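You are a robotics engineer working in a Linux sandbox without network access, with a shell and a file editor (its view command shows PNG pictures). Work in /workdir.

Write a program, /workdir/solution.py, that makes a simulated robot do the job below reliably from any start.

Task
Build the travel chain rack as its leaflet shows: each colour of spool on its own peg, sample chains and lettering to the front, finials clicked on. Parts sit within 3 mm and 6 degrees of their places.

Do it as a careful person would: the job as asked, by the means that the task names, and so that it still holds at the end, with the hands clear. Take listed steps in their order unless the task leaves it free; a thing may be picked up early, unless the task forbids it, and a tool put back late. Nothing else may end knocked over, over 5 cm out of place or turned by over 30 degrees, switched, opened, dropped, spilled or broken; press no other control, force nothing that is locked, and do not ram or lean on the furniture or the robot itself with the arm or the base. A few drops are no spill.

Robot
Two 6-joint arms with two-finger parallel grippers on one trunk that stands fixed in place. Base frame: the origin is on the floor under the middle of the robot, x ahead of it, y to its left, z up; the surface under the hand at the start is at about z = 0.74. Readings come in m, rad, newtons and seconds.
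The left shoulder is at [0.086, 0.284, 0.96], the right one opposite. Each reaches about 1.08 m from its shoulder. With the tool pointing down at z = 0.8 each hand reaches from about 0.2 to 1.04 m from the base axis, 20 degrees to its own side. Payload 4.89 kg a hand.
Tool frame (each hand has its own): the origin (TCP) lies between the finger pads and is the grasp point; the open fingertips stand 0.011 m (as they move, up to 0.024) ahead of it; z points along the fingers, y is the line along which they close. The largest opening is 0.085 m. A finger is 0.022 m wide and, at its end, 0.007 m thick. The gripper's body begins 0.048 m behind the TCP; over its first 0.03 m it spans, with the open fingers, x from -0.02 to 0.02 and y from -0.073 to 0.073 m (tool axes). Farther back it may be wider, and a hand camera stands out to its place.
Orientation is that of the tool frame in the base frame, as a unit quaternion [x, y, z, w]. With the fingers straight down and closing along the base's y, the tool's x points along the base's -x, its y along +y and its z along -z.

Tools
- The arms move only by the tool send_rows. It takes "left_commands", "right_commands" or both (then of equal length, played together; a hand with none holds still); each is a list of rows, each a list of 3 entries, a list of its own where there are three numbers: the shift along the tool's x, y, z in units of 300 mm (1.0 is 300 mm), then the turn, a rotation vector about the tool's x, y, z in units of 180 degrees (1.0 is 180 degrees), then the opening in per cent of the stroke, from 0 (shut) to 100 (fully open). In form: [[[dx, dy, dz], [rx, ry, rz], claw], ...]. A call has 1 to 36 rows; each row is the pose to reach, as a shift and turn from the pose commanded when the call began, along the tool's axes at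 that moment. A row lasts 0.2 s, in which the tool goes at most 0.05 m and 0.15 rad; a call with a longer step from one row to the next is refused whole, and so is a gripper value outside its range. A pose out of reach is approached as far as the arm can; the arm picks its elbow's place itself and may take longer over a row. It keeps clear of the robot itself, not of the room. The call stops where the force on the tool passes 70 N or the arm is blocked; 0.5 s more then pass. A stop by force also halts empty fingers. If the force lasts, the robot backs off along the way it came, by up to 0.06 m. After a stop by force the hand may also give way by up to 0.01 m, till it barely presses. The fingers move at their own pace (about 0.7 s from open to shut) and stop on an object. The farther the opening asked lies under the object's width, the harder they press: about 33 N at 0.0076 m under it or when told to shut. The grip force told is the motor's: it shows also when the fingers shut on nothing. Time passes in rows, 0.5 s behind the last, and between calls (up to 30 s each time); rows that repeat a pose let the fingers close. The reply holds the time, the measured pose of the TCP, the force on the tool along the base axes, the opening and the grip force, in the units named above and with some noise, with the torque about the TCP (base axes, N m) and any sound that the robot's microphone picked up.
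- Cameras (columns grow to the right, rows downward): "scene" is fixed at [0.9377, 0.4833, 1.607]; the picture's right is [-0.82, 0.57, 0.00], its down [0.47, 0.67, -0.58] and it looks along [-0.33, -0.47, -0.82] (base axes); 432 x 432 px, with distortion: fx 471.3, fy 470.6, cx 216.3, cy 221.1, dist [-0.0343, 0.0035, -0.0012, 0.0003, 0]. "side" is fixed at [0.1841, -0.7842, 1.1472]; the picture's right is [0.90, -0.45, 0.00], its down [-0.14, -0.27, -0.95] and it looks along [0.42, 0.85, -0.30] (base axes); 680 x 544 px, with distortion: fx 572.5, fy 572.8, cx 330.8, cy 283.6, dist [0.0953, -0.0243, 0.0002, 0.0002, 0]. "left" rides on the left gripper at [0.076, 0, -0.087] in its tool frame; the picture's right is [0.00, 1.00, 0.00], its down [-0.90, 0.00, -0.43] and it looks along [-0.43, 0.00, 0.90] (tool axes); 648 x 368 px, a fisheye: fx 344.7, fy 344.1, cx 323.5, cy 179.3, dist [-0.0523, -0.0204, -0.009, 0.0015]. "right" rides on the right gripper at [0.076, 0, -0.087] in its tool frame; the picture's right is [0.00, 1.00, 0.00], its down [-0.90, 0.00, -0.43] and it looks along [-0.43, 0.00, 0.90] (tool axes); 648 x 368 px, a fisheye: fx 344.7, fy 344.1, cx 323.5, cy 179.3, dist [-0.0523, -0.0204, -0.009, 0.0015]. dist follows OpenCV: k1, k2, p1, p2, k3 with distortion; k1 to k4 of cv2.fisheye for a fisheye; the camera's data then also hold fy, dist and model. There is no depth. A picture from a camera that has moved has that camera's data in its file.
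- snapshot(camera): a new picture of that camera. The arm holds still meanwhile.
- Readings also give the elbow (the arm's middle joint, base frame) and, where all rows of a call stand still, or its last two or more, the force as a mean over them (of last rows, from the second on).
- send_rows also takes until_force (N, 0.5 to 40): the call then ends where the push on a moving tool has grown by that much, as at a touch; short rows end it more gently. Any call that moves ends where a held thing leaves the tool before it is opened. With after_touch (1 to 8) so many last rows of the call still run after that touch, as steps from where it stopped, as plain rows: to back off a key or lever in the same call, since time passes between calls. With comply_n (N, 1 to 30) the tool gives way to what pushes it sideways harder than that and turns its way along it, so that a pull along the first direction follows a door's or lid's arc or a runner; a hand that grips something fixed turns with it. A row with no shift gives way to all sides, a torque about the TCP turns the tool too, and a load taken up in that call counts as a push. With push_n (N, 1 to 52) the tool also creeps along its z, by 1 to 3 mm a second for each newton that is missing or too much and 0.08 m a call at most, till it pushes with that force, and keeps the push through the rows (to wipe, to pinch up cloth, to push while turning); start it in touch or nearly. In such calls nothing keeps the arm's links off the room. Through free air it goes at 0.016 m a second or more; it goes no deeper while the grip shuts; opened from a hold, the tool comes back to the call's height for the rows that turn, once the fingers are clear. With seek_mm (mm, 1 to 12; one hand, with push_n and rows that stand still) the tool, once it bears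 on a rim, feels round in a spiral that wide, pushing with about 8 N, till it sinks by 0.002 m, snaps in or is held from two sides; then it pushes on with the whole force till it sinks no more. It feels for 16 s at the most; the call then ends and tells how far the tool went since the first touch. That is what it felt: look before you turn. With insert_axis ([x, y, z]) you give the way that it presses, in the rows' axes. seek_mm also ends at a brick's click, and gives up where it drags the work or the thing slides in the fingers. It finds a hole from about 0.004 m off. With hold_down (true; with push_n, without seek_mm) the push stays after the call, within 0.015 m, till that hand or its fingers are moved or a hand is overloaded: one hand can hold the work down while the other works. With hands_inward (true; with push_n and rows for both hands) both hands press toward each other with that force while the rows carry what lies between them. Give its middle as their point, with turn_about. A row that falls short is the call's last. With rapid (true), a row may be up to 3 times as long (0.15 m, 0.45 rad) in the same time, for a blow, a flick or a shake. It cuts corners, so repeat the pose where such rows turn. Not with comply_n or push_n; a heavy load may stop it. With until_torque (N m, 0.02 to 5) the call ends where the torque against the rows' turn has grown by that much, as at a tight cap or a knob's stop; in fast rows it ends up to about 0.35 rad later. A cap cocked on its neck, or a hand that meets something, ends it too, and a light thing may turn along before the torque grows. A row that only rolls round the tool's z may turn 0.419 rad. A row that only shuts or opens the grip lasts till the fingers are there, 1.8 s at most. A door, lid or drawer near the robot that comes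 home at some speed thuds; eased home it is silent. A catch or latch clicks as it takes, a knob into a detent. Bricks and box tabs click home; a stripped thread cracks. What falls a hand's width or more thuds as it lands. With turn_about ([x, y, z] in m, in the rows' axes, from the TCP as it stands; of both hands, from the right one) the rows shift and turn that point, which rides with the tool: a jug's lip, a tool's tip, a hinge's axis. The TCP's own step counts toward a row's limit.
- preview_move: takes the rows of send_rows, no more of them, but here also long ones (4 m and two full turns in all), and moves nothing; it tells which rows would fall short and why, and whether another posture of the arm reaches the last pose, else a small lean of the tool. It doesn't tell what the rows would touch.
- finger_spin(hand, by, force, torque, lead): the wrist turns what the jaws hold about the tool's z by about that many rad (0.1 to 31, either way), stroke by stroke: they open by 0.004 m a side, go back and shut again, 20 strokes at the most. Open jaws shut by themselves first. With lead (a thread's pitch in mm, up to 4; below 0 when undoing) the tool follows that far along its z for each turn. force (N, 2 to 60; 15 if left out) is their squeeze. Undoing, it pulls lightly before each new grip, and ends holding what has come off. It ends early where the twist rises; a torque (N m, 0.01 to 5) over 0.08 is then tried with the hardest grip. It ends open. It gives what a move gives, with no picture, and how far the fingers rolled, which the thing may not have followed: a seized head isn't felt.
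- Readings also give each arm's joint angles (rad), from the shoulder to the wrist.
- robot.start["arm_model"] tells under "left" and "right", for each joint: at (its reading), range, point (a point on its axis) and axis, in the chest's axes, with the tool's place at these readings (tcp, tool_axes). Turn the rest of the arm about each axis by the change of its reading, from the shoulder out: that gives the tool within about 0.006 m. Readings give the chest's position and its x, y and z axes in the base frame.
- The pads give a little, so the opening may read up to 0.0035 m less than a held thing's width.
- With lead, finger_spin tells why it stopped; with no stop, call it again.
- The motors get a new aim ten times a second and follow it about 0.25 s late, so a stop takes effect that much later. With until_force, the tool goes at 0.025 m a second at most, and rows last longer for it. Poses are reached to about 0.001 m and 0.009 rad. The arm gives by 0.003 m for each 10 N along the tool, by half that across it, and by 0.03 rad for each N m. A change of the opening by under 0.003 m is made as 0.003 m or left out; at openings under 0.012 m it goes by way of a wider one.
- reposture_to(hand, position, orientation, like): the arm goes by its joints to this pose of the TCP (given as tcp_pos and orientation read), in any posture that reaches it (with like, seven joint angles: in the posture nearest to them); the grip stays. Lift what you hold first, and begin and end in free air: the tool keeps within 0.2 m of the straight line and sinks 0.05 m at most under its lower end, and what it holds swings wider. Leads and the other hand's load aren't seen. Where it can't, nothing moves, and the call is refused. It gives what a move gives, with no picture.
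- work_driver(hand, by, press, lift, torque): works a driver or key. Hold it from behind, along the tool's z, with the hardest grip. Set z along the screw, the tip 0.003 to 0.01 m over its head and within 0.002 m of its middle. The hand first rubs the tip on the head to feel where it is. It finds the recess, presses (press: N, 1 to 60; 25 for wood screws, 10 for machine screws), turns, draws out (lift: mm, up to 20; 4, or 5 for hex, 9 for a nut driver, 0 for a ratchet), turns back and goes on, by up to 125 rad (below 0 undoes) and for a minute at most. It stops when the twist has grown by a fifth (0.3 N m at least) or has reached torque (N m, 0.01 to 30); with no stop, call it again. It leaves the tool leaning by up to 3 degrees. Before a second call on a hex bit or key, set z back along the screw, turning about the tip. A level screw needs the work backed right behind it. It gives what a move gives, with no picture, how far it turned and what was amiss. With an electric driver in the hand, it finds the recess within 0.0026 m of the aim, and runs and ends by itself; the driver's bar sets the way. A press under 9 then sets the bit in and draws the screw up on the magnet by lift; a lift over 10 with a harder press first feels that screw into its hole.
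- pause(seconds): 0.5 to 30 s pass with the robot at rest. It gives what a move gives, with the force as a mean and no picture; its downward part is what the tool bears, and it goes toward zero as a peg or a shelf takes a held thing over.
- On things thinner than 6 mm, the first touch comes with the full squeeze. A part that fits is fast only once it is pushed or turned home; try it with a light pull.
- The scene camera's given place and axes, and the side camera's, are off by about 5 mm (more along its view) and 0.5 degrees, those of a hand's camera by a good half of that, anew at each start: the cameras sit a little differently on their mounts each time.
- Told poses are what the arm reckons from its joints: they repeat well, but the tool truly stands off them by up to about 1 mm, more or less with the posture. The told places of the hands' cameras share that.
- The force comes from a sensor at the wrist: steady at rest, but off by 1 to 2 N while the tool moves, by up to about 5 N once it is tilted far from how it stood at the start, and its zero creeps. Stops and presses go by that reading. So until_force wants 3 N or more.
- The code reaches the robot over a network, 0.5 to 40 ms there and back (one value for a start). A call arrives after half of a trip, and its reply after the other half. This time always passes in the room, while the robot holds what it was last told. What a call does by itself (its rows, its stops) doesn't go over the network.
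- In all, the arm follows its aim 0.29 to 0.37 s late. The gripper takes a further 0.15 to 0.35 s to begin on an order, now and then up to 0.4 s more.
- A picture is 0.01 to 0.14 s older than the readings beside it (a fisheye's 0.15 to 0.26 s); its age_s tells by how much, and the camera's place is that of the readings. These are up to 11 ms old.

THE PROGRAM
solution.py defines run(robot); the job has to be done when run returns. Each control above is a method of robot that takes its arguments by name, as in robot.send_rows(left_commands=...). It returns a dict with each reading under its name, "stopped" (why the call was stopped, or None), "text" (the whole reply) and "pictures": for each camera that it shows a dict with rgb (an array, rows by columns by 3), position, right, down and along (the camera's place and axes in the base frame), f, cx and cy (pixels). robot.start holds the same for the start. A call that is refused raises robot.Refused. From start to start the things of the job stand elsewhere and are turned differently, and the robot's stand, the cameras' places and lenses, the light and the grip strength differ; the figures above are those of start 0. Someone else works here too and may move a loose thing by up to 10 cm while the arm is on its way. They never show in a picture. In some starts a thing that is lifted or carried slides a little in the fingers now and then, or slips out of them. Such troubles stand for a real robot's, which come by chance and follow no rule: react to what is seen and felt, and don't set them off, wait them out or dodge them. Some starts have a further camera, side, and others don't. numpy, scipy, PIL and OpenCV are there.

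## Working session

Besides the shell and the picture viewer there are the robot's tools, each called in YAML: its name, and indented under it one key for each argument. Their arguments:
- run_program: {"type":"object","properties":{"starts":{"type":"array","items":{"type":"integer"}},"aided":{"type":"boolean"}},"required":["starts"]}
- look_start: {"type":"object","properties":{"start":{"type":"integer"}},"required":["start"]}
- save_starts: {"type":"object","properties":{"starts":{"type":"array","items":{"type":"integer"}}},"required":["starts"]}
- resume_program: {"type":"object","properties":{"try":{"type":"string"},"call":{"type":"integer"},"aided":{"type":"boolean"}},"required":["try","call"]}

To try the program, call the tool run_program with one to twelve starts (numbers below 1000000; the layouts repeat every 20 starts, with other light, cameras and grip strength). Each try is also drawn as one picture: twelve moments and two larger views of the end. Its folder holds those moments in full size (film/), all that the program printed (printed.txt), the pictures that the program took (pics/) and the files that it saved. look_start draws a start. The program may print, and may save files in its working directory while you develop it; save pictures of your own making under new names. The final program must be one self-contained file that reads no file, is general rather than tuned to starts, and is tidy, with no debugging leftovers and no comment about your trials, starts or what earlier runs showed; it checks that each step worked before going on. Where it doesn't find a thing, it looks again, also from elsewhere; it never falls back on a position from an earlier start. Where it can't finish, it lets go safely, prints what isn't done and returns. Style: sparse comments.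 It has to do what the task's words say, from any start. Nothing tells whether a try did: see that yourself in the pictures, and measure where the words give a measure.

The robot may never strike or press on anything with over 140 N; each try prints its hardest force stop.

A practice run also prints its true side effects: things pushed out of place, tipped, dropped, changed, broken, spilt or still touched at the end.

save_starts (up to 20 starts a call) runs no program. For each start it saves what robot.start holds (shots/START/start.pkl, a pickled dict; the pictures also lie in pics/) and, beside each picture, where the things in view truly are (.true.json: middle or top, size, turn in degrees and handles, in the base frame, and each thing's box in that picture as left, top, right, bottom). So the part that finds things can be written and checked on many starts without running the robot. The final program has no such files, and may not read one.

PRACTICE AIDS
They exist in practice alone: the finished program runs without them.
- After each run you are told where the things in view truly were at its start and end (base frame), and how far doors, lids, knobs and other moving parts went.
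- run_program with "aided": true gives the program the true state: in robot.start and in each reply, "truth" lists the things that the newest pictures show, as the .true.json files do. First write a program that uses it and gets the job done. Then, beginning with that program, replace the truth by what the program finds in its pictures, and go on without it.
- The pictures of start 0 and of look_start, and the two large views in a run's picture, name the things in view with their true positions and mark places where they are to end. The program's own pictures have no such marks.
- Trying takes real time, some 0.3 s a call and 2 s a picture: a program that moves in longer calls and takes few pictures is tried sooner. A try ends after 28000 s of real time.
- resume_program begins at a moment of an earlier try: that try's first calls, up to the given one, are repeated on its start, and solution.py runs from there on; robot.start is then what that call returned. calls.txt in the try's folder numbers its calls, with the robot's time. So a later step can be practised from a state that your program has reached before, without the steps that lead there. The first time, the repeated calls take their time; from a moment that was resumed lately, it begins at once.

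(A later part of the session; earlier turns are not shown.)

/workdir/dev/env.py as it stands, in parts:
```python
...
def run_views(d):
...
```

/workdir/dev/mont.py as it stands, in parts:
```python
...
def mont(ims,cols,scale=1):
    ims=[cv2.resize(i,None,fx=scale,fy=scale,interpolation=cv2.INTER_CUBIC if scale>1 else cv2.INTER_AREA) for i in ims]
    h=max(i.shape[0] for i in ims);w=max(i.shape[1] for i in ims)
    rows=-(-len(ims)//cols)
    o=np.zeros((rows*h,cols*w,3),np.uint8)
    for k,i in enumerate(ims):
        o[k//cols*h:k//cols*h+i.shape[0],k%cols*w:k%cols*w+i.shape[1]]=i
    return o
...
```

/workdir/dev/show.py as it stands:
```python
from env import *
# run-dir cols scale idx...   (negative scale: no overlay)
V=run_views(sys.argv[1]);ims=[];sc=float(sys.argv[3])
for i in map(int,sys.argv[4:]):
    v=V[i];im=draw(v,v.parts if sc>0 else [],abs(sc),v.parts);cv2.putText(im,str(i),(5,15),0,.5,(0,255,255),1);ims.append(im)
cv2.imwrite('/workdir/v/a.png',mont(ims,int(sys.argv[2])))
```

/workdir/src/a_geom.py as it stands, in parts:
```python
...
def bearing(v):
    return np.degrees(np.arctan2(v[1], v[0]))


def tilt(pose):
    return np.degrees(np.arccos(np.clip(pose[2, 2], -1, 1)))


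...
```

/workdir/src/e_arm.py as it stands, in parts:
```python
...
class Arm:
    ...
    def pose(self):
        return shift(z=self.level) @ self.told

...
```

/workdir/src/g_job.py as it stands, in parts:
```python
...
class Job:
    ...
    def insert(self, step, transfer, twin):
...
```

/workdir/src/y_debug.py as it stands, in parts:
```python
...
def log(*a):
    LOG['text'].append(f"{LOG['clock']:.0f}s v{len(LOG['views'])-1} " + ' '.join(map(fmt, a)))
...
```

```bash
cd /workdir && ls runs/010_start25 && for s in 25 32; do echo == $s; grep -n -A14 '== plan finial' runs/010_start$s/log.txt | cut -c1-260 | head -40; done
```

```text
calls.txt
film
film.png
log.pkl
log.txt
pics
printed.txt
solution.py
== 25
403:543s v70 == plan finial left cost 0.62 site [0.00 0.00 16.3] lean 0/0 open 38 drop 0 roll 4/4 stretch 456/716
404-550s v70    move 273 r 25 [330.2 -620.6 1097.9] err [0.20 -0.60 -2.1] F [0.80 -0.10 0.80] w 30.10  
405-555s v70    move 274 l 20 [623.6 330.0 815.4] err [1.7 0.24 0.84] F [0.10 0.01 0.40] w 45.60  
406-555s v71 confirm finial 1 0.99 1 [1.5 -0.96 -0.00 -0.00 0.00 0.00]
407-556s v71    move 276 l 1 [623.6 330.1 815.4] err [1.2 0.27 0.59] F [-0.05 -0.06 0.43] w 37.50  
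408-558s v71    move 277 l 2 [624.1 328.7 770.7] err [0.71 -0.11 1.1] F [0.30 0.30 0.20] w 37.50 {'until_force': 6} 
409-560s v71    move 278 l 1 [624.2 328.7 770.6] err [0.60 -0.07 0.70] F [0.30 0.34 0.14] w 16.70  
410-561s v71    move 279 l 2 [623.8 329.0 791.4] err [0.41 0.19 -0.16] F [0.20 0.20 -0.40] w 16.70  
411-565s v71    move 280 l 17 [776.1 111.7 1010.3] err [-0.62 -0.19 -0.32] F [0.07 0.29 -0.11] w 16.70  
412-565s v72 in hand 0.99 [-0.27 -0.03 -0.23 0.01 -0.00 -0.00] 0.99 [0.13 -0.04 -1.0 0.00 0.85 -0.00] 16.70
413-565s v72 confirm base 16 0.90 1 [-0.41 -0.44 1.2 -0.00 0.00 -0.05]
414-565s v72 confirm cheek 1 0.89 1 [0.03 0.08 -0.00 0.00 0.00 -0.02]
415-567s v72    move 282 l 5 [776.2 112.1 991.9] err [0.06 -0.14 0.31] F [-0.04 0.30 0.27] w 16.70 {'until_force': 5} 
416-567s v73 in hand 0.94 [0.05 -0.01 -0.16 0.00 0.00 -0.00] 0.94 [0.56 -0.01 -1.1 0.00 1.1 -0.00] 16.70
417-567s v73 confirm base 16 0.91 1 [0.17 0.05 0.19 -0.00 0.00 -0.03]
--
453:588s v74 == plan finial left cost 1.41 site [0.00 0.00 17.8] lean 10/10 open 38 drop 0 roll 6/9 stretch 546/781
454-592s v74    move 295 l 15 [756.2 353.4 816.4] err [0.52 0.76 0.54] F [-0.46 -0.33 0.39] w 45.30  
455-592s v75 confirm finial 1 0.99 1 [0.93 -0.97 -0.00 -0.00 -0.00 0.00]
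456-594s v75    move 297 l 1 [756.3 353.4 816.4] err [0.46 0.53 0.38] F [-0.60 -0.46 0.79] w 38.40  
457-596s v75    move 298 l 2 [758.1 352.3 779.1] err [1.5 0.63 8.2] F [-0.30 -0.10 1.1] w 38.40 {'until_force': 6} {'stopped': 'stopped in row 2 (left hand): touch'}
458-597s v75    move 299 l 1 [756.7 352.1 819.3] err [-1.4 -0.20 0.20] F [-0.50 0.40 0.40] w 38.40  
459-597s v75 TROUBLE the fingers met something above the finial
460:597s v75 == plan finial left cost 1.41 site [0.00 0.00 17.8] lean 10/10 open 38 drop 0 roll 6/9 stretch 547/781
461-600s v75    move 300 l 6 [756.4 351.2 816.2] err [-0.21 -0.47 0.34] F [-1.0 0.73 0.46] w 45.30  
462-600s v76 confirm finial 1 0.99 1 [0.05 -0.18 -0.00 -0.00 -0.00 0.00]
463-601s v76    move 302 l 1 [756.4 351.2 815.2] err [-0.15 -0.33 -0.76] F [-1.1 0.68 0.69] w 38.40  
464-604s v76    move 303 l 2 [757.0 351.4 780.3] err [0.34 -0.09 9.4] F [-0.30 -0.70 1.2] w 38.40 {'until_force': 6} {'stopped': 'stopped in row 2 (left hand): touch'}
465-604s v76    move 304 l 1 [756.3 351.4 820.9] err [-0.70 0.00 0.60] F [-0.20 0.00 0.40] w 38.40  
466-604s v76 TROUBLE the fingers met something above the finial
467:604s v76 == plan finial left cost 1.41 site [0.00 0.00 17.8] lean 10/10 open 38 drop 0 roll 6/9 stretch 547/781
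468-607s v76    move 305 l 6 [756.7 351.6 815.6] err [0.04 0.11 -0.26] F [-0.69 0.51 0.69] w 45.30  
469-607s v77 confirm finial 1 0.99 1 [-0.04 -0.02 0.00 -0.00 -0.00 0.00]
470-608s v77    move 307 l 1 [756.7 351.6 815.5] err [0.03 0.07 -0.28] F [-0.78 0.60 0.74] w 38.40  
471-611s v77    move 308 l 2 [756.7 350.8 780.1] err [0.08 -0.67 9.2] F [-0.30 -0.20 1.4] w 38.40 {'until_force': 6} {'stopped': 'stopped in row 2 (left hand): touch'}
472-612s v77    move 309 l 1 [756.0 351.6 820.0] err [-0.70 0.80 -0.10] F [-0.20 0.30 0.60] w 38.40  
473-612s v77 TROUBLE the fingers met something above the finial
474-612s v77 real 1096.99 cpu 115.55
== 32
366:533s v74 == plan finial left cost 0.88 site [0.00 0.00 16.3] lean 0/0 open 38 drop 0 roll 0/5 stretch 421/764
367-540s v74    move 252 r 24 [328.6 -619.3 1099.9] err [-1.4 0.70 -0.12] F [0.10 -0.10 -0.10] w 29.70  
368-545s v74    move 253 l 18 [595.9 428.5 815.3] err [0.64 -0.90 0.67] F [0.92 -0.38 1.6] w 44.90  
369-545s v75 confirm finial 1 0.99 1 [1.2 -1.2 0.00 0.00 -0.00 -0.00]
370-546s v75    move 255 l 1 [595.8 429.0 815.7] err [0.35 -0.13 0.87] F [0.89 -0.46 3.5] w 38.00  
371-547s v75    move 256 l 2 [596.7 429.2 814.0] err [-0.07 0.64 44.4] F [0.50 -0.20 0.10] w 37.60 {'until_force': 6} {'stopped': 'stopped in row 2 (left hand): touch'}
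372-548s v75    move 257 l 1 [596.7 429.2 854.6] err [0.00 0.00 0.60] F [0.50 0.10 -0.50] w 37.60  
373-548s v75 TROUBLE the fingers met something above the finial
374:548s v75 == plan finial left cost 0.63 site [0.00 0.00 16.3] lean 0/0 open 38 drop 0 roll 0/5 stretch 423/764
375-551s v75    move 258 l 7 [597.2 428.0 815.3] err [0.43 -0.56 0.67] F [0.40 0.05 -0.09] w 44.90  
376-551s v76 confirm finial 1 0.99 1 [0.07 0.22 -0.00 0.00 -0.00 0.00]
377-553s v76    move 260 l 1 [597.2 428.0 815.4] err [0.30 -0.39 0.57] F [0.28 -0.02 0.05] w 37.60  
378-554s v76    move 261 l 2 [597.4 428.2 795.4] err [0.63 -0.58 25.8] F [0.30 -0.80 0.80] w 37.60 {'until_force': 6} {'stopped': 'stopped in row 2 (left hand): touch'}
379-555s v76    move 262 l 1 [596.9 428.9 835.6] err [-0.50 0.70 0.20] F [0.00 0.30 0.00] w 37.60  
380-555s v76 TROUBLE the fingers met something above the finial
381:555s v76 == plan finial left cost 0.63 site [0.00 0.00 16.3] lean 0/0 open 38 drop 0 roll 0/5 stretch 423/764
382-558s v76    move 263 l 6 [596.1 429.2 814.8] err [-0.67 0.42 0.17] F [0.42 -0.19 0.09] w 44.90  
383-558s v77 confirm finial 1 0.99 1 [-0.05 -0.34 0.00 0.00 -0.00 0.00]
384-559s v77    move 265 l 1 [596.1 429.2 814.8] err [-0.47 0.29 0.12] F [0.15 -0.18 0.25] w 37.60  
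385-561s v77    move 266 l 2 [597.2 428.4 795.9] err [0.38 -0.04 26.3] F [0.40 -0.40 0.10] w 37.60 {'until_force': 6} {'stopped': 'stopped in row 2 (left hand): touch'}
386-562s v77    move 267 l 1 [597.0 428.3 836.1] err [-0.20 -0.10 0.20] F [0.40 -0.20 0.10] w 37.60  
387-562s v77 TROUBLE the fingers met something above the finial
388-562s v77 real 1060.54 cpu 113.06
```

```bash
cd /workdir && for s in 27; do echo == $s; sed -n '/== plan finial/,$p' runs/010_start$s/log.txt | cut -c1-420 | head -70; done
```

```text
== 27
498s v70 == plan finial left cost 0.62 site [0.00 0.00 16.3] lean 0/0 open 38 drop 0 roll 7/3 stretch 430/714
505s v70    move 244 r 25 [330.2 -620.6 1100.4] err [0.20 -0.60 0.38] F [0.70 0.50 -0.10] w 30.00  
509s v70    move 245 l 19 [599.4 349.1 814.9] err [0.38 0.07 0.32] F [0.48 -0.58 0.09] w 45.20  
509s v71 confirm finial 1 0.90 1 [-0.43 0.35 0.00 -0.00 -0.00 0.00]
510s v71    move 247 l 1 [599.4 349.2 814.9] err [0.27 0.15 0.22] F [0.31 -0.83 0.25] w 38.00  
513s v71    move 248 l 2 [598.6 349.8 769.0] err [0.01 0.42 -0.58] F [0.00 -0.20 -0.10] w 38.00 {'until_force': 6} 
514s v71    move 249 l 1 [598.6 349.8 769.1] err [0.01 0.29 -0.31] F [0.19 -0.27 0.01] w 16.80  
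515s v71    move 250 l 2 [598.9 349.2 791.1] err [0.31 -0.18 -0.48] F [0.20 -0.20 -1.1] w 16.80  
519s v71    move 251 l 17 [777.7 118.8 1008.4] err [0.25 -0.67 -0.46] F [-0.11 -0.19 0.12] w 16.80  
519s v72 in hand 0.88 [0.02 -0.01 0.27 -0.00 -0.00 -0.00] 0.99 [-1.1 0.04 2.0 -0.00 -1.3 0.00] 16.80
519s v72 confirm base 16 0.86 1 [-0.09 -0.00 -1.6 -0.00 -0.00 0.02]
519s v72 confirm cheek 1 0.85 1 [0.08 -0.03 0.00 0.00 0.00 0.01]
522s v72    move 253 l 5 [776.4 118.9 989.1] err [-0.28 -0.77 -0.21] F [0.10 -0.45 0.14] w 16.80 {'until_force': 5} 
522s v73 in hand 0.83 [0.28 0.02 -0.07 0.00 0.00 -0.00] 0.93 [0.38 -0.00 -0.32 0.00 0.60 0.00] 16.80
522s v73 confirm base 16 0.88 1 [0.04 -0.12 0.28 -0.00 -0.00 -0.01]
522s v73 confirm cheek 1 0.88 1 [0.11 0.00 -0.00 0.00 0.00 0.04]
526s v73    move 255 l 12 [777.1 119.3 975.7] err [0.33 -0.21 2.5] F [0.50 0.10 1.2] w 16.80 {'until_force': 6} {'stopped': 'stopped in row 12 (left hand): touch'}
526s v73 inserted [0.00 0.00 0.00] 0.03 [0.37 -0.11 0.03] [-0.00 0.22 0.20] [0.45 0.23 1.2]
530s v73    move 256 l 18 [777.7 119.3 970.8] err [0.60 0.00 9.1] F [0.10 -0.50 17.0] w 16.80 {'until_force': 25} {'heard': 'snap'}
530s v73 pressed -4.87 [0.10 -0.50 17.0] clock: 530.1
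left_tcp_pos: [0.7777, 0.1193, 0.9713]
left_orientation: [0.14, 0.99, 0.001, -0.003]
left_wrist_force: [0.1, -0.5, 17.0]
left_moment: [0.07, -0.02, 0.02]
left_gripper_width: 0.0168
left_grip_force: 26.6
left_joint angles: [0.223, 0.724, 0.0, 1.012, 1.73, 1.571, -0.058]
left_elbow: [0.333, 0.351, 1.2781]
right_tcp_pos: [0.3297, -0.6206, 1.1013]
right_orientation: [-0.001, 1.0, 0.0, 0.0]
right_wrist_force: [-0.3, -0.1, -0.1]
right_moment: [0.0, -0.04, -0.01]
right_gripper_width: 0.03
right_grip_force: 0.1
right_joint angles: [-1.047, -0.447, 0.0, 2.018, 1.571, 1.571, -1.051]
right_elbow: [-0.026, -0.258, 1.3431]
left joints allow a turn about the tool's z of: [2.967, -2.967]
chest position: [-0.0004, -0.0002, 0.96]
chest axes: [[1.0, 0.0, 0.0004], [0.0, 1.0, 0.0001], [-0.0004, -0.0001, 1.0]]
heard: snap
531s v73    move 257 l 2 [777.6 119.1 970.9] err [-0.10 -0.20 -5.0] F [1.3 -0.10 7.7] w 16.80  
533s v73    move 258 l 1 [777.6 119.1 970.9] err [0.00 0.00 0.00] F [0.31 -0.06 0.64] w 22.10  
534s v73    move 259 l 2 [777.1 119.5 996.1] err [-0.50 0.40 -4.8] F [0.20 -0.10 -0.30] w 22.10  
536s v73    move 260 l 7 [777.0 119.3 1046.1] err [0.23 -0.21 0.43] F [0.19 -0.27 -0.47] w 22.10  
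536s v74 confirm finial 1 0.87 1 [-0.14 0.00 0.00 0.00 -0.00 -0.00]
536s v74 == plan finial left cost 0.98 site [0.00 0.00 17.8] lean 10/10 open 38 drop 0 roll 4/6 stretch 488/746
540s v74    move 262 l 16 [694.2 323.4 815.9] err [-0.53 -1.0 0.02] F [0.63 -0.48 -0.26] w 45.20  
540s v75 confirm finial 1 0.87 1 [0.16 0.80 0.00 -0.00 -0.00 0.00]
542s v75    move 264 l 1 [694.2 323.4 815.9] err [-0.37 -0.73 0.01] F [0.43 -0.46 -0.15] w 38.00  
544s v75    move 265 l 2 [694.0 324.4 771.0] err [-0.88 -0.85 0.12] F [0.70 0.00 0.30] w 38.00 {'until_force': 6} 
545s v75    move 266 l 1 [694.7 325.4 770.9] err [0.08 0.41 -0.02] F [0.79 -0.41 -0.07] w 16.80  
546s v75    move 267 l 2 [694.3 325.0 793.4] err [-0.58 -0.25 0.52] F [0.50 -0.10 -1.2] w 16.80  
552s v75    move 268 l 21 [772.6 -58.4 1009.9] err [-0.21 0.19 0.52] F [0.41 -0.46 -0.29] w 16.80  
552s v76 in hand 0.89 [-0.11 -0.02 0.24 0.00 -0.00 -0.00] 0.95 [-0.82 -0.02 1.6 0.01 -1.2 -0.00] 16.80
552s v76 confirm base 17 0.81 1 [-0.70 0.47 -0.53 -0.00 -0.00 -0.04]
552s v76 confirm cheek 1 0.88 1 [0.89 -0.49 -0.00 0.00 0.00 -0.10]
554s v76    move 270 l 5 [772.4 -58.4 990.0] err [-0.20 0.43 0.93] F [0.31 -0.04 0.01] w 16.80 {'until_force': 5} 
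554s v77 in hand 0.78 [0.14 0.01 0.21 -0.00 -0.00 0.00] 0.89 [-0.39 0.01 1.2 -0.00 -0.98 0.00] 16.80
554s v77 confirm base 17 0.87 1 [0.07 -0.02 0.10 0.00 -0.00 -0.06]
554s v77 confirm cheek 1 0.81 1 [0.10 -0.04 -0.00 -0.00 -0.00 0.09]
558s v77    move 272 l 12 [772.0 -58.9 977.1] err [-0.16 -0.08 2.8] F [0.70 -0.70 5.4] w 16.80 {'until_force': 6} 
558s v77 inserted [0.00 0.00 0.00] 0.34 [-0.10 -0.16 0.34] [-0.08 -0.37 0.00] [0.96 -0.24 5.4]
562s v77    move 273 l 18 [772.3 -58.9 971.6] err [0.30 -0.00 8.5] F [0.70 0.40 15.2] w 16.80 {'until_force': 25} {'heard': 'snap'}
562s v77 pressed -5.16 [0.70 0.40 15.2] clock: 561.7
left_tcp_pos: [0.7723, -0.0589, 0.9721]
left_orientation: [0.268, 0.96, -0.022, 0.081]
left_wrist_force: [0.7, 0.4, 15.2]
left_moment: [-0.02, -0.04, -0.04]
left_gripper_width: 0.0168
left_grip_force: 25.8
```

```bash
cd /workdir && export OMP_NUM_THREADS=1 && python dev/show.py 010_start25 2 1 71 75 && cp v/a.png v/a25.png && python dev/show.py 010_start32 2 1 76 77 && cp v/a.png v/a32.png && python -c "
import cv2,numpy as np
cv2.imwrite('v/a.png',np.vstack([cv2.imread('v/a25.png'),cv2.imread('v/a32.png')]))"; ls runs/010_start25/film; grep found runs/010_start25/log.txt;  grep found runs/010_start32/log.txt
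```

```text
00_0s.png
01_25s.png
02_78s.png
03_101s.png
04_128s.png
05_165s.png
06_197s.png
07_255s.png
08_321s.png
09_403s.png
10_499s.png
11_612s.png
38s v10 found base [730.4 10.2 750.5] -78.11 0.80 True
38s v10 found stand [754.8 232.4 749.5] -88.97 0.80 True
38s v10 found cheek [771.8 262.5 848.8] -88.83 None True
38s v10 found cheek [772.6 202.5 848.8] -88.91 None True
38s v10 found sign [669.1 230.7 775.0] -88.97 None True
38s v10 found easel [946.3 686.9 742.0] -89.72 0.77 True
38s v10 found leaflet [946.9 686.9 872.9] -89.72 None True
38s v10 found easel [946.8 10.5 742.0] -90.11 0.63 True
38s v10 found leaflet [947.3 10.5 872.9] -90.11 None True
38s v10 found bar [754.3 -249.6 766.0] 95.02 0.79 True
38s v10 found bar [831.1 -239.1 766.0] -94.25 0.73 True
38s v10 found shelf [414.0 -128.5 758.1] -89.64 0.73 True
38s v10 found shelf [594.0 -261.3 758.2] 99.09 0.71 True
38s v10 found rail [665.6 -311.1 747.0] 93.25 0.80 True
38s v10 found black spool [477.8 108.7 761.5] 0.00 0.87 True
38s v10 found blue spool [464.8 215.4 761.5] -0.00 0.85 True
38s v10 found yellow spool [574.9 27.5 761.5] 0.00 0.81 True
38s v10 found green spool [591.7 259.9 761.5] -0.00 0.81 True
38s v10 found purple spool [532.9 142.5 761.5] 0.00 0.79 True
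38s v10 found red spool [518.5 40.1 761.5] -0.00 0.78 True
38s v10 found white spool [537.7 289.7 761.5] -0.00 0.77 True
38s v10 found pink spool [546.7 -99.3 761.5] -0.00 0.67 True
38s v10 found finial [621.9 329.8 751.0] -0.00 0.97 True
38s v10 found finial [758.0 352.6 751.0] -0.00 0.95 True
39s v10 found base [711.4 100.0 750.5] 171.22 0.89 True
39s v10 found stand [743.3 304.4 749.5] -84.43 0.83 True
39s v10 found cheek [757.7 335.8 848.8] -84.57 None True
39s v10 found cheek [763.4 275.9 848.8] -84.50 None True
39s v10 found sign [658.0 296.2 775.0] -84.55 None True
39s v10 found easel [938.6 80.6 742.0] -90.17 0.86 True
39s v10 found leaflet [939.2 80.6 872.9] -90.17 None True
39s v10 found easel [1177.4 -319.5 742.0] -88.90 0.49 True
39s v10 found leaflet [1178.0 -319.4 872.9] -88.90 None True
39s v10 found bar [814.2 -169.9 766.0] -89.08 0.91 True
39s v10 found bar [757.0 -173.8 766.0] -100.82 0.90 True
39s v10 found shelf [488.4 -167.5 758.2] 44.85 0.92 True
39s v10 found shelf [622.3 -184.6 758.2] 88.77 0.92 True
39s v10 found rail [678.5 -163.8 747.0] 85.65 0.95 True
39s v10 found yellow spool [531.1 25.6 761.5] 0.00 0.97 True
39s v10 found red spool [517.9 133.2 761.5] 0.00 0.96 True
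39s v10 found pink spool [538.4 71.7 761.5] -0.00 0.94 True
39s v10 found purple spool [554.6 187.4 761.5] -0.00 0.92 True
39s v10 found blue spool [603.4 261.7 761.5] 0.00 0.90 True
39s v10 found white spool [464.2 317.8 761.5] -0.00 0.89 True
39s v10 found black spool [537.1 239.4 761.5] -0.00 0.86 True
39s v10 found green spool [442.0 230.2 761.5] -0.00 0.85 True
39s v10 found finial [804.3 447.3 751.0] -0.00 1.00 True
39s v10 found finial [595.3 429.4 751.0] -0.00 0.99 True
```

View /workdir/v/a.png

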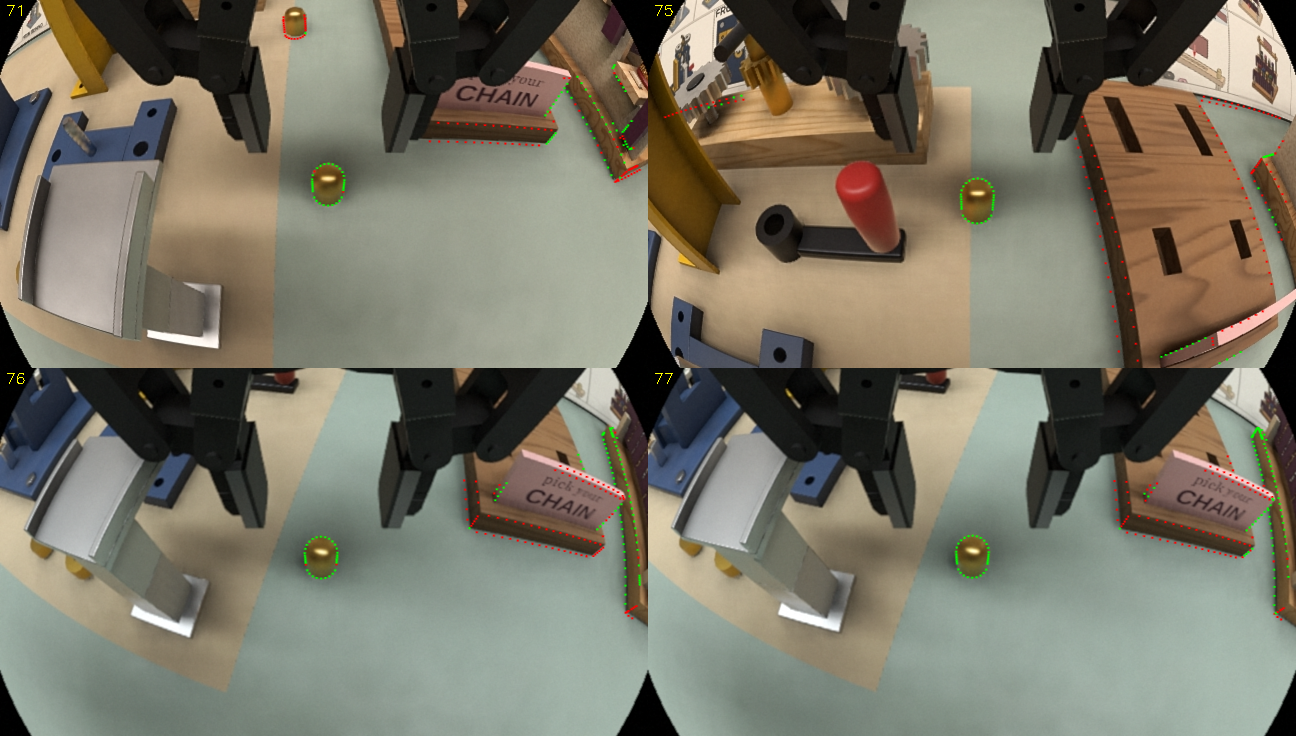

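```bash
cd /workdir && cat dev/mont.py && python -c "
import cv2,sys
sys.path.insert(0,'dev')
from mont import mont
ims=[]
for s in range(20):
    im=cv2.imread(f'shots/{s}/pics/000_scene.png');cv2.putText(im,str(s),(5,20),0,.7,(0,255,255),2);ims.append(cv2.resize(im,(380,380),interpolation=cv2.INTER_AREA))
cv2.imwrite('v/a.png',mont(ims,5))"
```

```text
import sys,cv2,numpy as np
def mont(ims,cols,scale=1):
    ims=[cv2.resize(i,None,fx=scale,fy=scale,interpolation=cv2.INTER_CUBIC if scale>1 else cv2.INTER_AREA) for i in ims]
    h=max(i.shape[0] for i in ims);w=max(i.shape[1] for i in ims)
    rows=-(-len(ims)//cols)
    o=np.zeros((rows*h,cols*w,3),np.uint8)
    for k,i in enumerate(ims):
        o[k//cols*h:k//cols*h+i.shape[0],k%cols*w:k%cols*w+i.shape[1]]=i
    return o
if __name__=='__main__':
    cv2.imwrite(sys.argv[1],mont([cv2.imread(f) for f in sys.argv[4:]],int(sys.argv[2]),float(sys.argv[3])))
```

View /workdir/v/a.png

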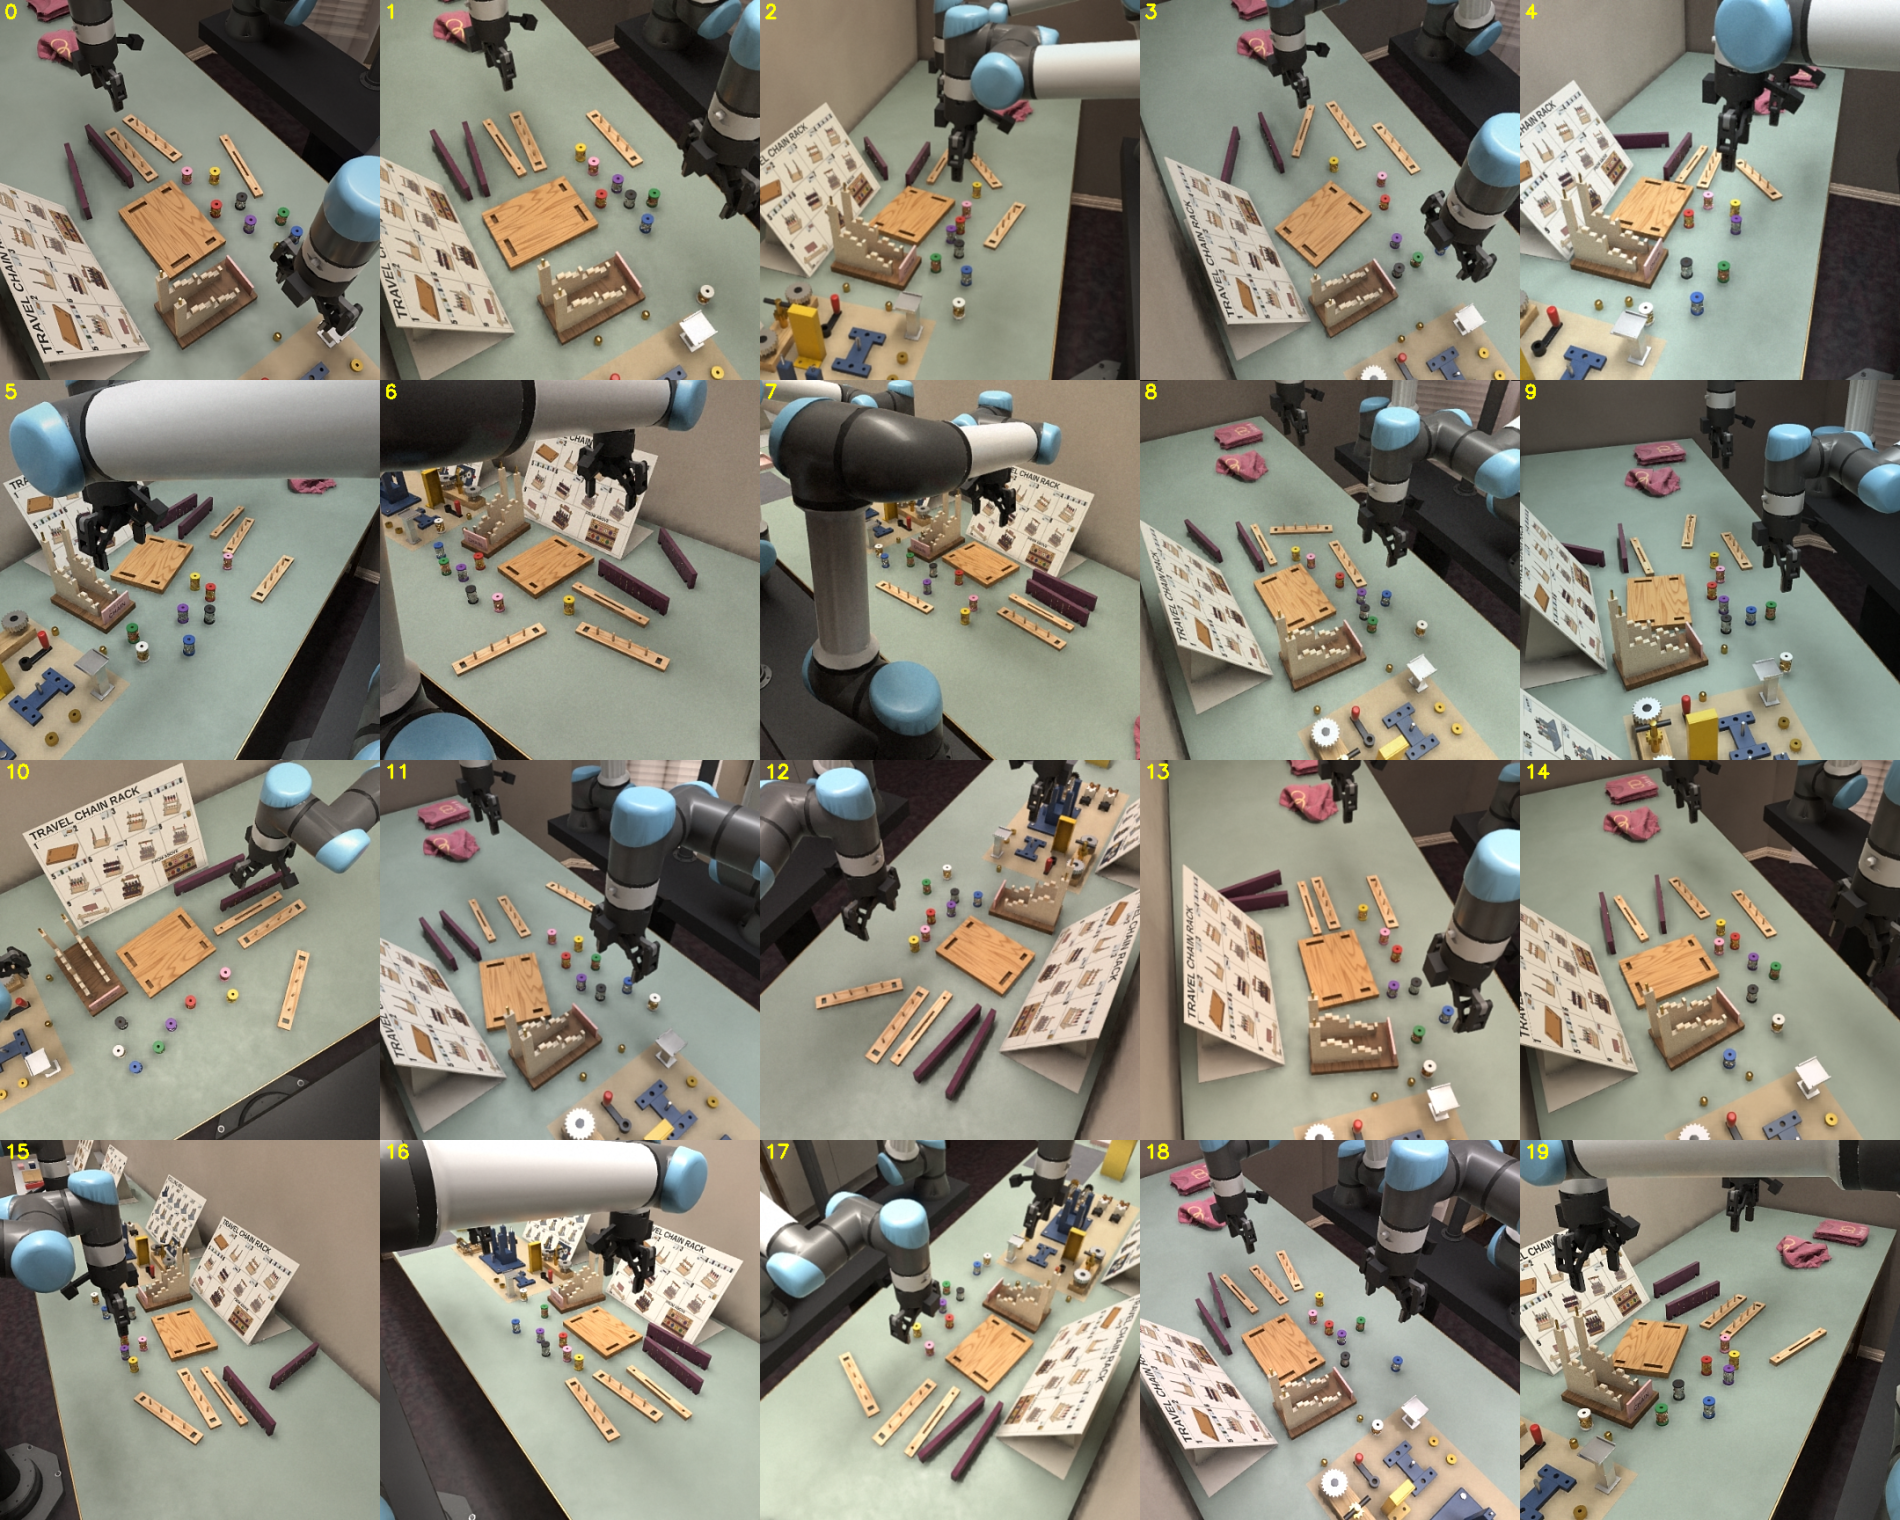

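```bash
cd /workdir && sed -n '/== plan cheek/,$p' runs/010_start38/log.txt | grep -v "move .* l 1 \|move .* l 2 " | cut -c1-230 | head -44; echo; tail -9 runs/010_start21/log.txt | cut -c1-330; echo; tail -9 runs/010_start23/log.txt | cut -c1-330; grep -B3 'stopped: None' runs/010_start25/log.txt | cut -c1-250
```

```text
39s v10 == plan cheek left cost 0.99 site [0.00 10.0 75.0] lean 10/10 open 32 drop 0 roll -2/-26 stretch 580/671
74s v10    move 26 r 19 [330.0 -619.9 1100.3] err [0.00 0.10 0.35] F [0.90 0.20 0.00] w 85.30  
79s v10    move 27 l 24 [742.6 175.1 878.5] err [-0.12 0.01 -0.64] F [-0.43 -0.19 0.24] w 45.20  
79s v11 confirm cheek 1 0.75 1 [-0.58 -2.3 0.00 0.00 0.00 -0.03]
89s v11    move 33 l 13 [695.1 -79.6 873.5] err [0.12 0.54 -0.30] F [-0.33 -0.26 -0.37] w 10.40  
89s v12 in hand 0.61 [0.24 -0.13 -0.45 0.01 -0.00 -0.18] 0.84 [0.73 -0.13 -6.1 -0.01 1.9 -0.17] 10.40
89s v12 confirm base 1 0.99 1 [-1.6 -0.77 3.1 -0.00 0.00 -0.10]
89s v12 confirm base 1 0.99 1 [-0.01 -0.01 0.00 -0.00 0.00 -0.01]
92s v12    move 35 l 5 [695.7 -78.3 850.8] err [0.14 0.14 -0.17] F [-0.51 -0.23 0.00] w 10.40 {'until_force': 5} 
92s v13 in hand 0.80 [-0.01 -0.02 -0.02 -0.01 0.00 0.06] 0.80 [0.01 -0.02 -0.04 -0.01 -0.01 0.05] 10.40
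92s v13 confirm base 1 0.99 1 [0.48 0.12 0.39 -0.00 0.00 -0.03]
92s v13 confirm base 1 0.99 1 [-0.00 -0.00 0.00 -0.00 0.00 -0.00]
93s v13    move 37 l 14 [695.9 -78.3 850.4] err [0.31 0.60 19.6] F [-0.80 -0.50 2.0] w 10.40 {'until_force': 6} {'stopped': 'stopped in row 5 (left hand): touch'}
93s v13 inserted [0.00 0.00 0.00] 17.06 [0.26 0.62 17.1] [0.03 -0.11 -0.13] [-0.76 -0.56 2.0]
96s v13    move 39 l 15 [694.8 -79.2 850.1] err [0.40 -0.38 19.3] F [0.20 0.00 1.0] w 10.40 {'until_force': 6} {'stopped': 'stopped in row 7 (left hand): touch'}
96s v13 inserted [-1.2 0.00 0.00] 16.76 [0.43 -0.35 16.8] [-0.04 0.46 0.10] [0.20 0.01 1.0]
99s v13    move 41 l 15 [696.3 -78.9 850.2] err [-0.49 0.09 19.4] F [-1.2 0.00 0.90] w 10.40 {'until_force': 6} {'stopped': 'stopped in row 7 (left hand): touch'}
99s v13 inserted [1.2 0.00 0.00] 16.86 [-0.50 0.05 16.9] [0.07 0.12 0.21] [-1.2 -0.08 0.90]
101s v13    move 43 l 14 [695.9 -80.1 850.2] err [0.39 -0.00 19.4] F [0.10 -0.10 1.1] w 10.40 {'until_force': 6} {'stopped': 'stopped in row 5 (left hand): touch'}
101s v13 inserted [0.00 -1.2 0.00] 16.86 [0.39 0.03 16.9] [-0.42 0.02 -0.09] [0.11 -0.09 1.1]
104s v13    move 45 l 15 [695.8 -77.9 850.2] err [0.12 -0.19 19.4] F [-0.50 -0.50 1.5] w 10.40 {'until_force': 6} {'stopped': 'stopped in row 7 (left hand): touch'}
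104s v13 inserted [0.00 1.2 0.00] 16.86 [0.13 -0.19 16.9] [0.23 -0.12 -0.38] [-0.46 -0.53 1.5]
107s v13    move 47 l 15 [694.4 -79.6 850.0] err [0.09 0.41 19.2] F [-0.30 0.00 1.1] w 10.40 {'until_force': 6} {'stopped': 'stopped in row 6 (left hand): touch'}
107s v13 inserted [-1.2 -1.2 0.00] 16.66 [0.06 0.42 16.7] [0.29 -0.12 0.18] [-0.30 -0.02 1.1]
110s v13    move 49 l 15 [694.6 -78.1 849.6] err [0.12 -0.48 18.8] F [-0.40 -0.80 1.1] w 10.40 {'until_force': 6} {'stopped': 'stopped in row 7 (left hand): touch'}
110s v13 inserted [-1.2 1.2 0.00] 16.26 [0.15 -0.47 16.3] [-0.16 0.48 0.11] [-0.34 -0.83 1.1]
112s v13    move 51 l 16 [696.7 -80.1 850.3] err [-0.01 0.08 19.5] F [-0.30 0.10 0.80] w 10.40 {'until_force': 6} {'stopped': 'stopped in row 7 (left hand): touch'}
112s v13 inserted [1.2 -1.2 0.00] 16.96 [-0.01 0.08 17.0] [-0.06 0.01 0.11] [-0.31 0.08 0.80]
115s v13    move 53 l 15 [696.8 -77.3 850.3] err [-0.08 0.49 19.5] F [-0.10 -0.70 1.0] w 10.40 {'until_force': 6} {'stopped': 'stopped in row 6 (left hand): touch'}
115s v13 inserted [1.2 1.2 0.00] 16.96 [-0.11 0.48 17.0] [0.27 0.11 -0.04] [-0.05 -0.71 1.0]
118s v13    move 55 l 16 [693.6 -78.6 850.3] err [0.40 0.13 19.5] F [0.10 -0.30 1.3] w 10.40 {'until_force': 6} {'stopped': 'stopped in row 7 (left hand): touch'}
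118s v13 inserted [-2.4 0.00 0.00] 16.96 [0.39 0.16 17.0] [-0.08 -0.33 -0.01] [0.12 -0.29 1.3]
121s v13    move 57 l 17 [697.6 -79.0 849.9] err [-0.39 0.07 19.1] F [-1.0 -0.20 2.1] w 10.40 {'until_force': 6} {'stopped': 'stopped in row 9 (left hand): touch'}
121s v13 inserted [2.4 0.00 0.00] 16.56 [-0.39 0.04 16.6] [-0.06 0.23 -0.01] [-0.98 -0.27 2.1]
124s v13    move 59 l 17 [693.7 -79.9 850.2] err [0.58 0.03 19.4] F [-0.30 0.00 1.2] w 10.40 {'until_force': 6} {'stopped': 'stopped in row 9 (left hand): touch'}
124s v13 inserted [-2.4 -1.2 0.00] 16.86 [0.58 0.07 16.9] [0.17 -0.00 0.08] [-0.30 -0.02 1.2]
127s v13    move 61 l 15 [693.1 -78.3 849.9] err [-0.19 -0.76 19.1] F [0.00 -0.40 0.70] w 10.40 {'until_force': 6} {'stopped': 'stopped in row 7 (left hand): touch'}
127s v13 inserted [-2.4 1.2 0.00] 16.56 [-0.13 -0.77 16.6] [0.05 0.12 -0.02] [0.03 -0.40 0.70]
130s v13    move 63 l 17 [697.5 -79.7 850.1] err [-0.40 0.57 19.3] F [-0.10 -0.90 0.80] w 10.40 {'until_force': 6} {'stopped': 'stopped in row 8 (left hand): touch'}
130s v13 inserted [2.4 -1.2 0.00] 16.76 [-0.44 0.54 16.8] [-0.29 0.24 0.01] [-0.04 -0.90 0.80]
133s v13    move 65 l 15 [698.6 -78.1 850.3] err [0.53 -0.22 19.5] F [-0.40 -0.80 0.70] w 10.40 {'until_force': 6} {'stopped': 'stopped in row 7 (left hand): touch'}
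133s v13 inserted [2.4 1.2 0.00] 16.96 [0.54 -0.19 17.0] [0.05 0.12 -0.02] [-0.34 -0.83 0.70]
138s v13    move 67 l 18 [691.5 -78.6 838.4] err [-0.50 0.05 7.6] F [-1.0 -0.70 0.60] w 10.40 {'until_force': 6} {'stopped': 'stopped in row 17 (left hand): touch'}
138s v13 inserted [-3.6 0.00 0.00] 5.06 [-0.51 0.01 5.1] [0.03 -0.11 -0.13] [-0.95 -0.77 0.60]

227s v34 == plan white spool right cost 0.03 site [0.00 0.00 28.0] lean 0/0 open 49 drop 0 roll 5/6 stretch 721/685
232s v34    move 112 r 18 [480.5 293.3 825.3] err [-0.38 -0.53 -0.54] F [0.24 0.20 0.55] w 49.20  
232s v35 confirm white spool 1 0.76 1 [0.76 -0.92 0.00 -0.00 0.00 -0.00]
234s v35    move 114 r 2 [482.1 293.1 780.6] err [0.04 -0.62 -0.24] F [0.40 0.30 0.70] w 49.20 {'until_force': 6} 
236s v35    move 115 r 1 [482.1 293.1 780.7] err [0.03 -0.43 -0.07] F [0.15 0.37 0.64] w 25.20  
237s v35    move 116 r 2 [481.3 293.6 802.4] err [-0.76 -0.12 -0.44] F [0.40 -0.30 -0.60] w 25.20  
239s v35    move 117 r 18 [539.4 217.8 861.4] err [-172.1 222.3 -87.6] F [0.30 0.20 0.20] w 0.00  {'stopped': 'stopped in row 5 (right hand): the held thing left the tool; the commanded pose is now the measured one'}
239s v35 TROUBLE the arm was stopped: stopped in row 5 (right hand): the held thing left the tool; the commanded pose is now the measured one
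239s v36 real 583.84 cpu 88.26

478s v66 == plan rail right cost 0.70 site [-20.0 0.00 13.3] lean 0/0 open 46 drop 0 roll -57/9 stretch 441/712
482s v66    move 228 r 14 [609.9 -351.4 812.7] err [-0.41 0.11 1.4] F [0.05 1.1 0.78] w 46.40  
482s v67 confirm rail 1 1.00 1 [0.92 -0.21 0.00 -0.00 -0.00 -0.05]
484s v67    move 230 r 2 [610.6 -351.2 767.0] err [-0.45 -0.27 0.69] F [0.50 1.1 1.1] w 46.40 {'until_force': 6} 
486s v67    move 231 r 1 [610.5 -351.0 767.2] err [-0.41 0.01 0.68] F [0.18 0.75 0.87] w 24.00  
487s v67    move 232 r 2 [611.3 -350.6 788.6] err [0.25 0.33 0.29] F [0.50 0.70 -0.20] w 24.00  
488s v67    move 233 r 20 [629.7 -241.9 863.3] err [-52.8 -293.6 -143.4] F [0.90 1.0 0.20] w 0.00  {'stopped': 'stopped in row 5 (right hand): the held thing left the tool; the commanded pose is now the measured one'}
488s v67 TROUBLE the arm was stopped: stopped in row 5 (right hand): the held thing left the tool; the commanded pose is now the measured one
488s v68 real 939.32 cpu 108.62
436s v58 confirm green spool 1 0.96 1 [0.22 -0.32 0.00 -0.00 0.00 -0.00]
436s v58 == plan bar right cost 2.76 site [-40.0 0.00 54.0] lean 0/0 open 36 drop 3 roll -95/104 stretch 604/723
444s v58    move 227 l 25 [327.3 619.0 1098.4] err [-2.7 -1.0 -1.6] F [-0.50 0.10 0.10] w 32.50  
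444s v58 TROUBLE the arm was stopped: None
```

```bash
cd /workdir && export OMP_NUM_THREADS=1 && sed -n '/== plan cheek/,$p' runs/010_start38/log.txt | cut -c1-200 | sed -n '4,9p;50,80p' | grep -v 'move [67]'; python dev/show.py 010_start38 2 1.5 11 12 13 14; cat > /tmp/t.py <<E
from env import *
V=run_views('010_start38')
for i in (11,12,13,14):
    for t in V[i].log['truth'] or []:
        if 'stepped' in t['name']: print(i,t)
    print([ (p.middle,bearing(p.pose[:,0]),tilt(p.pose)) for p in V[i].parts if p.kind=='cheek'])
E
cp /tmp/t.py dev/t.py; python dev/t.py | cut -c1-400
```

```text
79s v11 confirm cheek 1 0.75 1 [-0.58 -2.3 0.00 0.00 0.00 -0.03]
81s v11    move 29 l 1 [742.6 175.1 878.5] err [-0.08 0.01 -0.45] F [-0.59 -0.05 0.35] w 32.50  
83s v11    move 30 l 2 [740.6 176.0 833.9] err [0.08 0.05 -0.24] F [-0.70 -0.20 0.70] w 32.50 {'until_force': 6} 
85s v11    move 31 l 1 [740.6 176.0 833.8] err [0.05 0.03 -0.27] F [-0.69 -0.50 0.73] w 10.40  
86s v11    move 32 l 2 [740.4 176.2 856.1] err [-0.12 0.25 -0.04] F [-1.0 -0.10 -1.1] w 10.40  
89s v11    move 33 l 13 [695.1 -79.6 873.5] err [0.12 0.54 -0.30] F [-0.33 -0.26 -0.37] w 10.40  
124s v13    move 59 l 17 [693.7 -79.9 850.2] err [0.58 0.03 19.4] F [-0.30 0.00 1.2] w 10.40 {'until_force': 6} {'stopped': 'stopped in row 9 (left hand): touch'}
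124s v13 inserted [-2.4 -1.2 0.00] 16.86 [0.58 0.07 16.9] [0.17 -0.00 0.08] [-0.30 -0.02 1.2]
127s v13 inserted [-2.4 1.2 0.00] 16.56 [-0.13 -0.77 16.6] [0.05 0.12 -0.02] [0.03 -0.40 0.70]
130s v13 inserted [2.4 -1.2 0.00] 16.76 [-0.44 0.54 16.8] [-0.29 0.24 0.01] [-0.04 -0.90 0.80]
133s v13 inserted [2.4 1.2 0.00] 16.96 [0.54 -0.19 17.0] [0.05 0.12 -0.02] [-0.34 -0.83 0.70]
138s v13 inserted [-3.6 0.00 0.00] 5.06 [-0.51 0.01 5.1] [0.03 -0.11 -0.13] [-0.95 -0.77 0.60]
142s v13 inserted [-4.8 0.00 0.00] 5.16 [0.71 -0.19 5.2] [-0.08 0.01 -0.12] [-0.66 -0.55 0.90]
146s v13 inserted [-3.6 -1.2 0.00] 4.66 [-0.57 0.71 4.7] [-0.06 0.01 0.11] [0.25 0.72 1.1]
150s v13 inserted [-3.6 1.2 0.00] 14.46 [0.39 -1.1 14.5] [0.06 0.34 -0.02] [-1.3 -0.59 -0.80]
154s v13 inserted [-4.8 -1.2 0.00] 4.66 [0.30 1.1 4.7] [0.15 -0.12 -0.03] [-0.23 0.38 1.7]
155s v13 TROUBLE the cheek does not go onto its seat
155s v14 real 475.99 cpu 76.21
11 {'name': 'stepped plywood cheek', 'centre': [0.744, 0.236, 0.849], 'size': [0.01, 0.152, 0.206], 'yaw': -97.0, 'tilt': 0, 'foot_top_z': [0.746, 0.952]}
11 {'name': 'stepped plywood cheek', 'centre': [0.736, 0.176, 0.849], 'size': [0.01, 0.152, 0.206], 'yaw': -97.0, 'tilt': 0, 'foot_top_z': [0.746, 0.952]}
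[(array([742.66, 235.9 , 848.8 ]), np.float64(-97.19787146543365), np.float64(0.0)), (array([732.9 , 176.92, 848.8 ]), np.float64(-97.23136219711274), np.float64(0.0))]
12 {'name': 'stepped plywood cheek', 'centre': [0.744, 0.236, 0.849], 'size': [0.01, 0.152, 0.206], 'yaw': -97.0, 'tilt': 0, 'foot_top_z': [0.746, 0.952]}
12 {'name': 'stepped plywood cheek', 'centre': [0.69, -0.08, 0.889], 'size': [0.01, 0.152, 0.206], 'yaw': -93.0, 'tilt': 0, 'foot_top_z': [0.786, 0.992]}
[(array([742.66, 235.9 , 848.8 ]), np.float64(-97.19787146543365), np.float64(0.0)), (array([686.66, -79.19, 894.77]), np.float64(-93.47146955507708), np.float64(1.9445541029790379))]
13 {'name': 'stepped plywood cheek', 'centre': [0.744, 0.236, 0.849], 'size': [0.01, 0.152, 0.206], 'yaw': -97.0, 'tilt': 0, 'foot_top_z': [0.746, 0.952]}
13 {'name': 'stepped plywood cheek', 'centre': [0.69, -0.078, 0.866], 'size': [0.01, 0.152, 0.206], 'yaw': -94.0, 'tilt': 2, 'foot_top_z': [0.76, 0.972]}
[(array([742.66, 235.9 , 848.8 ]), np.float64(-97.19787146543365), np.float64(0.0)), (array([686.52, -77.82, 871.78]), np.float64(-93.8548635307125), np.float64(0.08196828263643775))]
14 {'name': 'stepped plywood cheek', 'centre': [0.744, 0.236, 0.849], 'size': [0.01, 0.152, 0.206], 'yaw': -97.0, 'tilt': 0, 'foot_top_z': [0.746, 0.952]}
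14 {'name': 'stepped plywood cheek', 'centre': [0.685, -0.079, 0.867], 'size': [0.01, 0.152, 0.206], 'yaw': -94.0, 'tilt': 2, 'foot_top_z': [0.761, 0.972]}
[]
```

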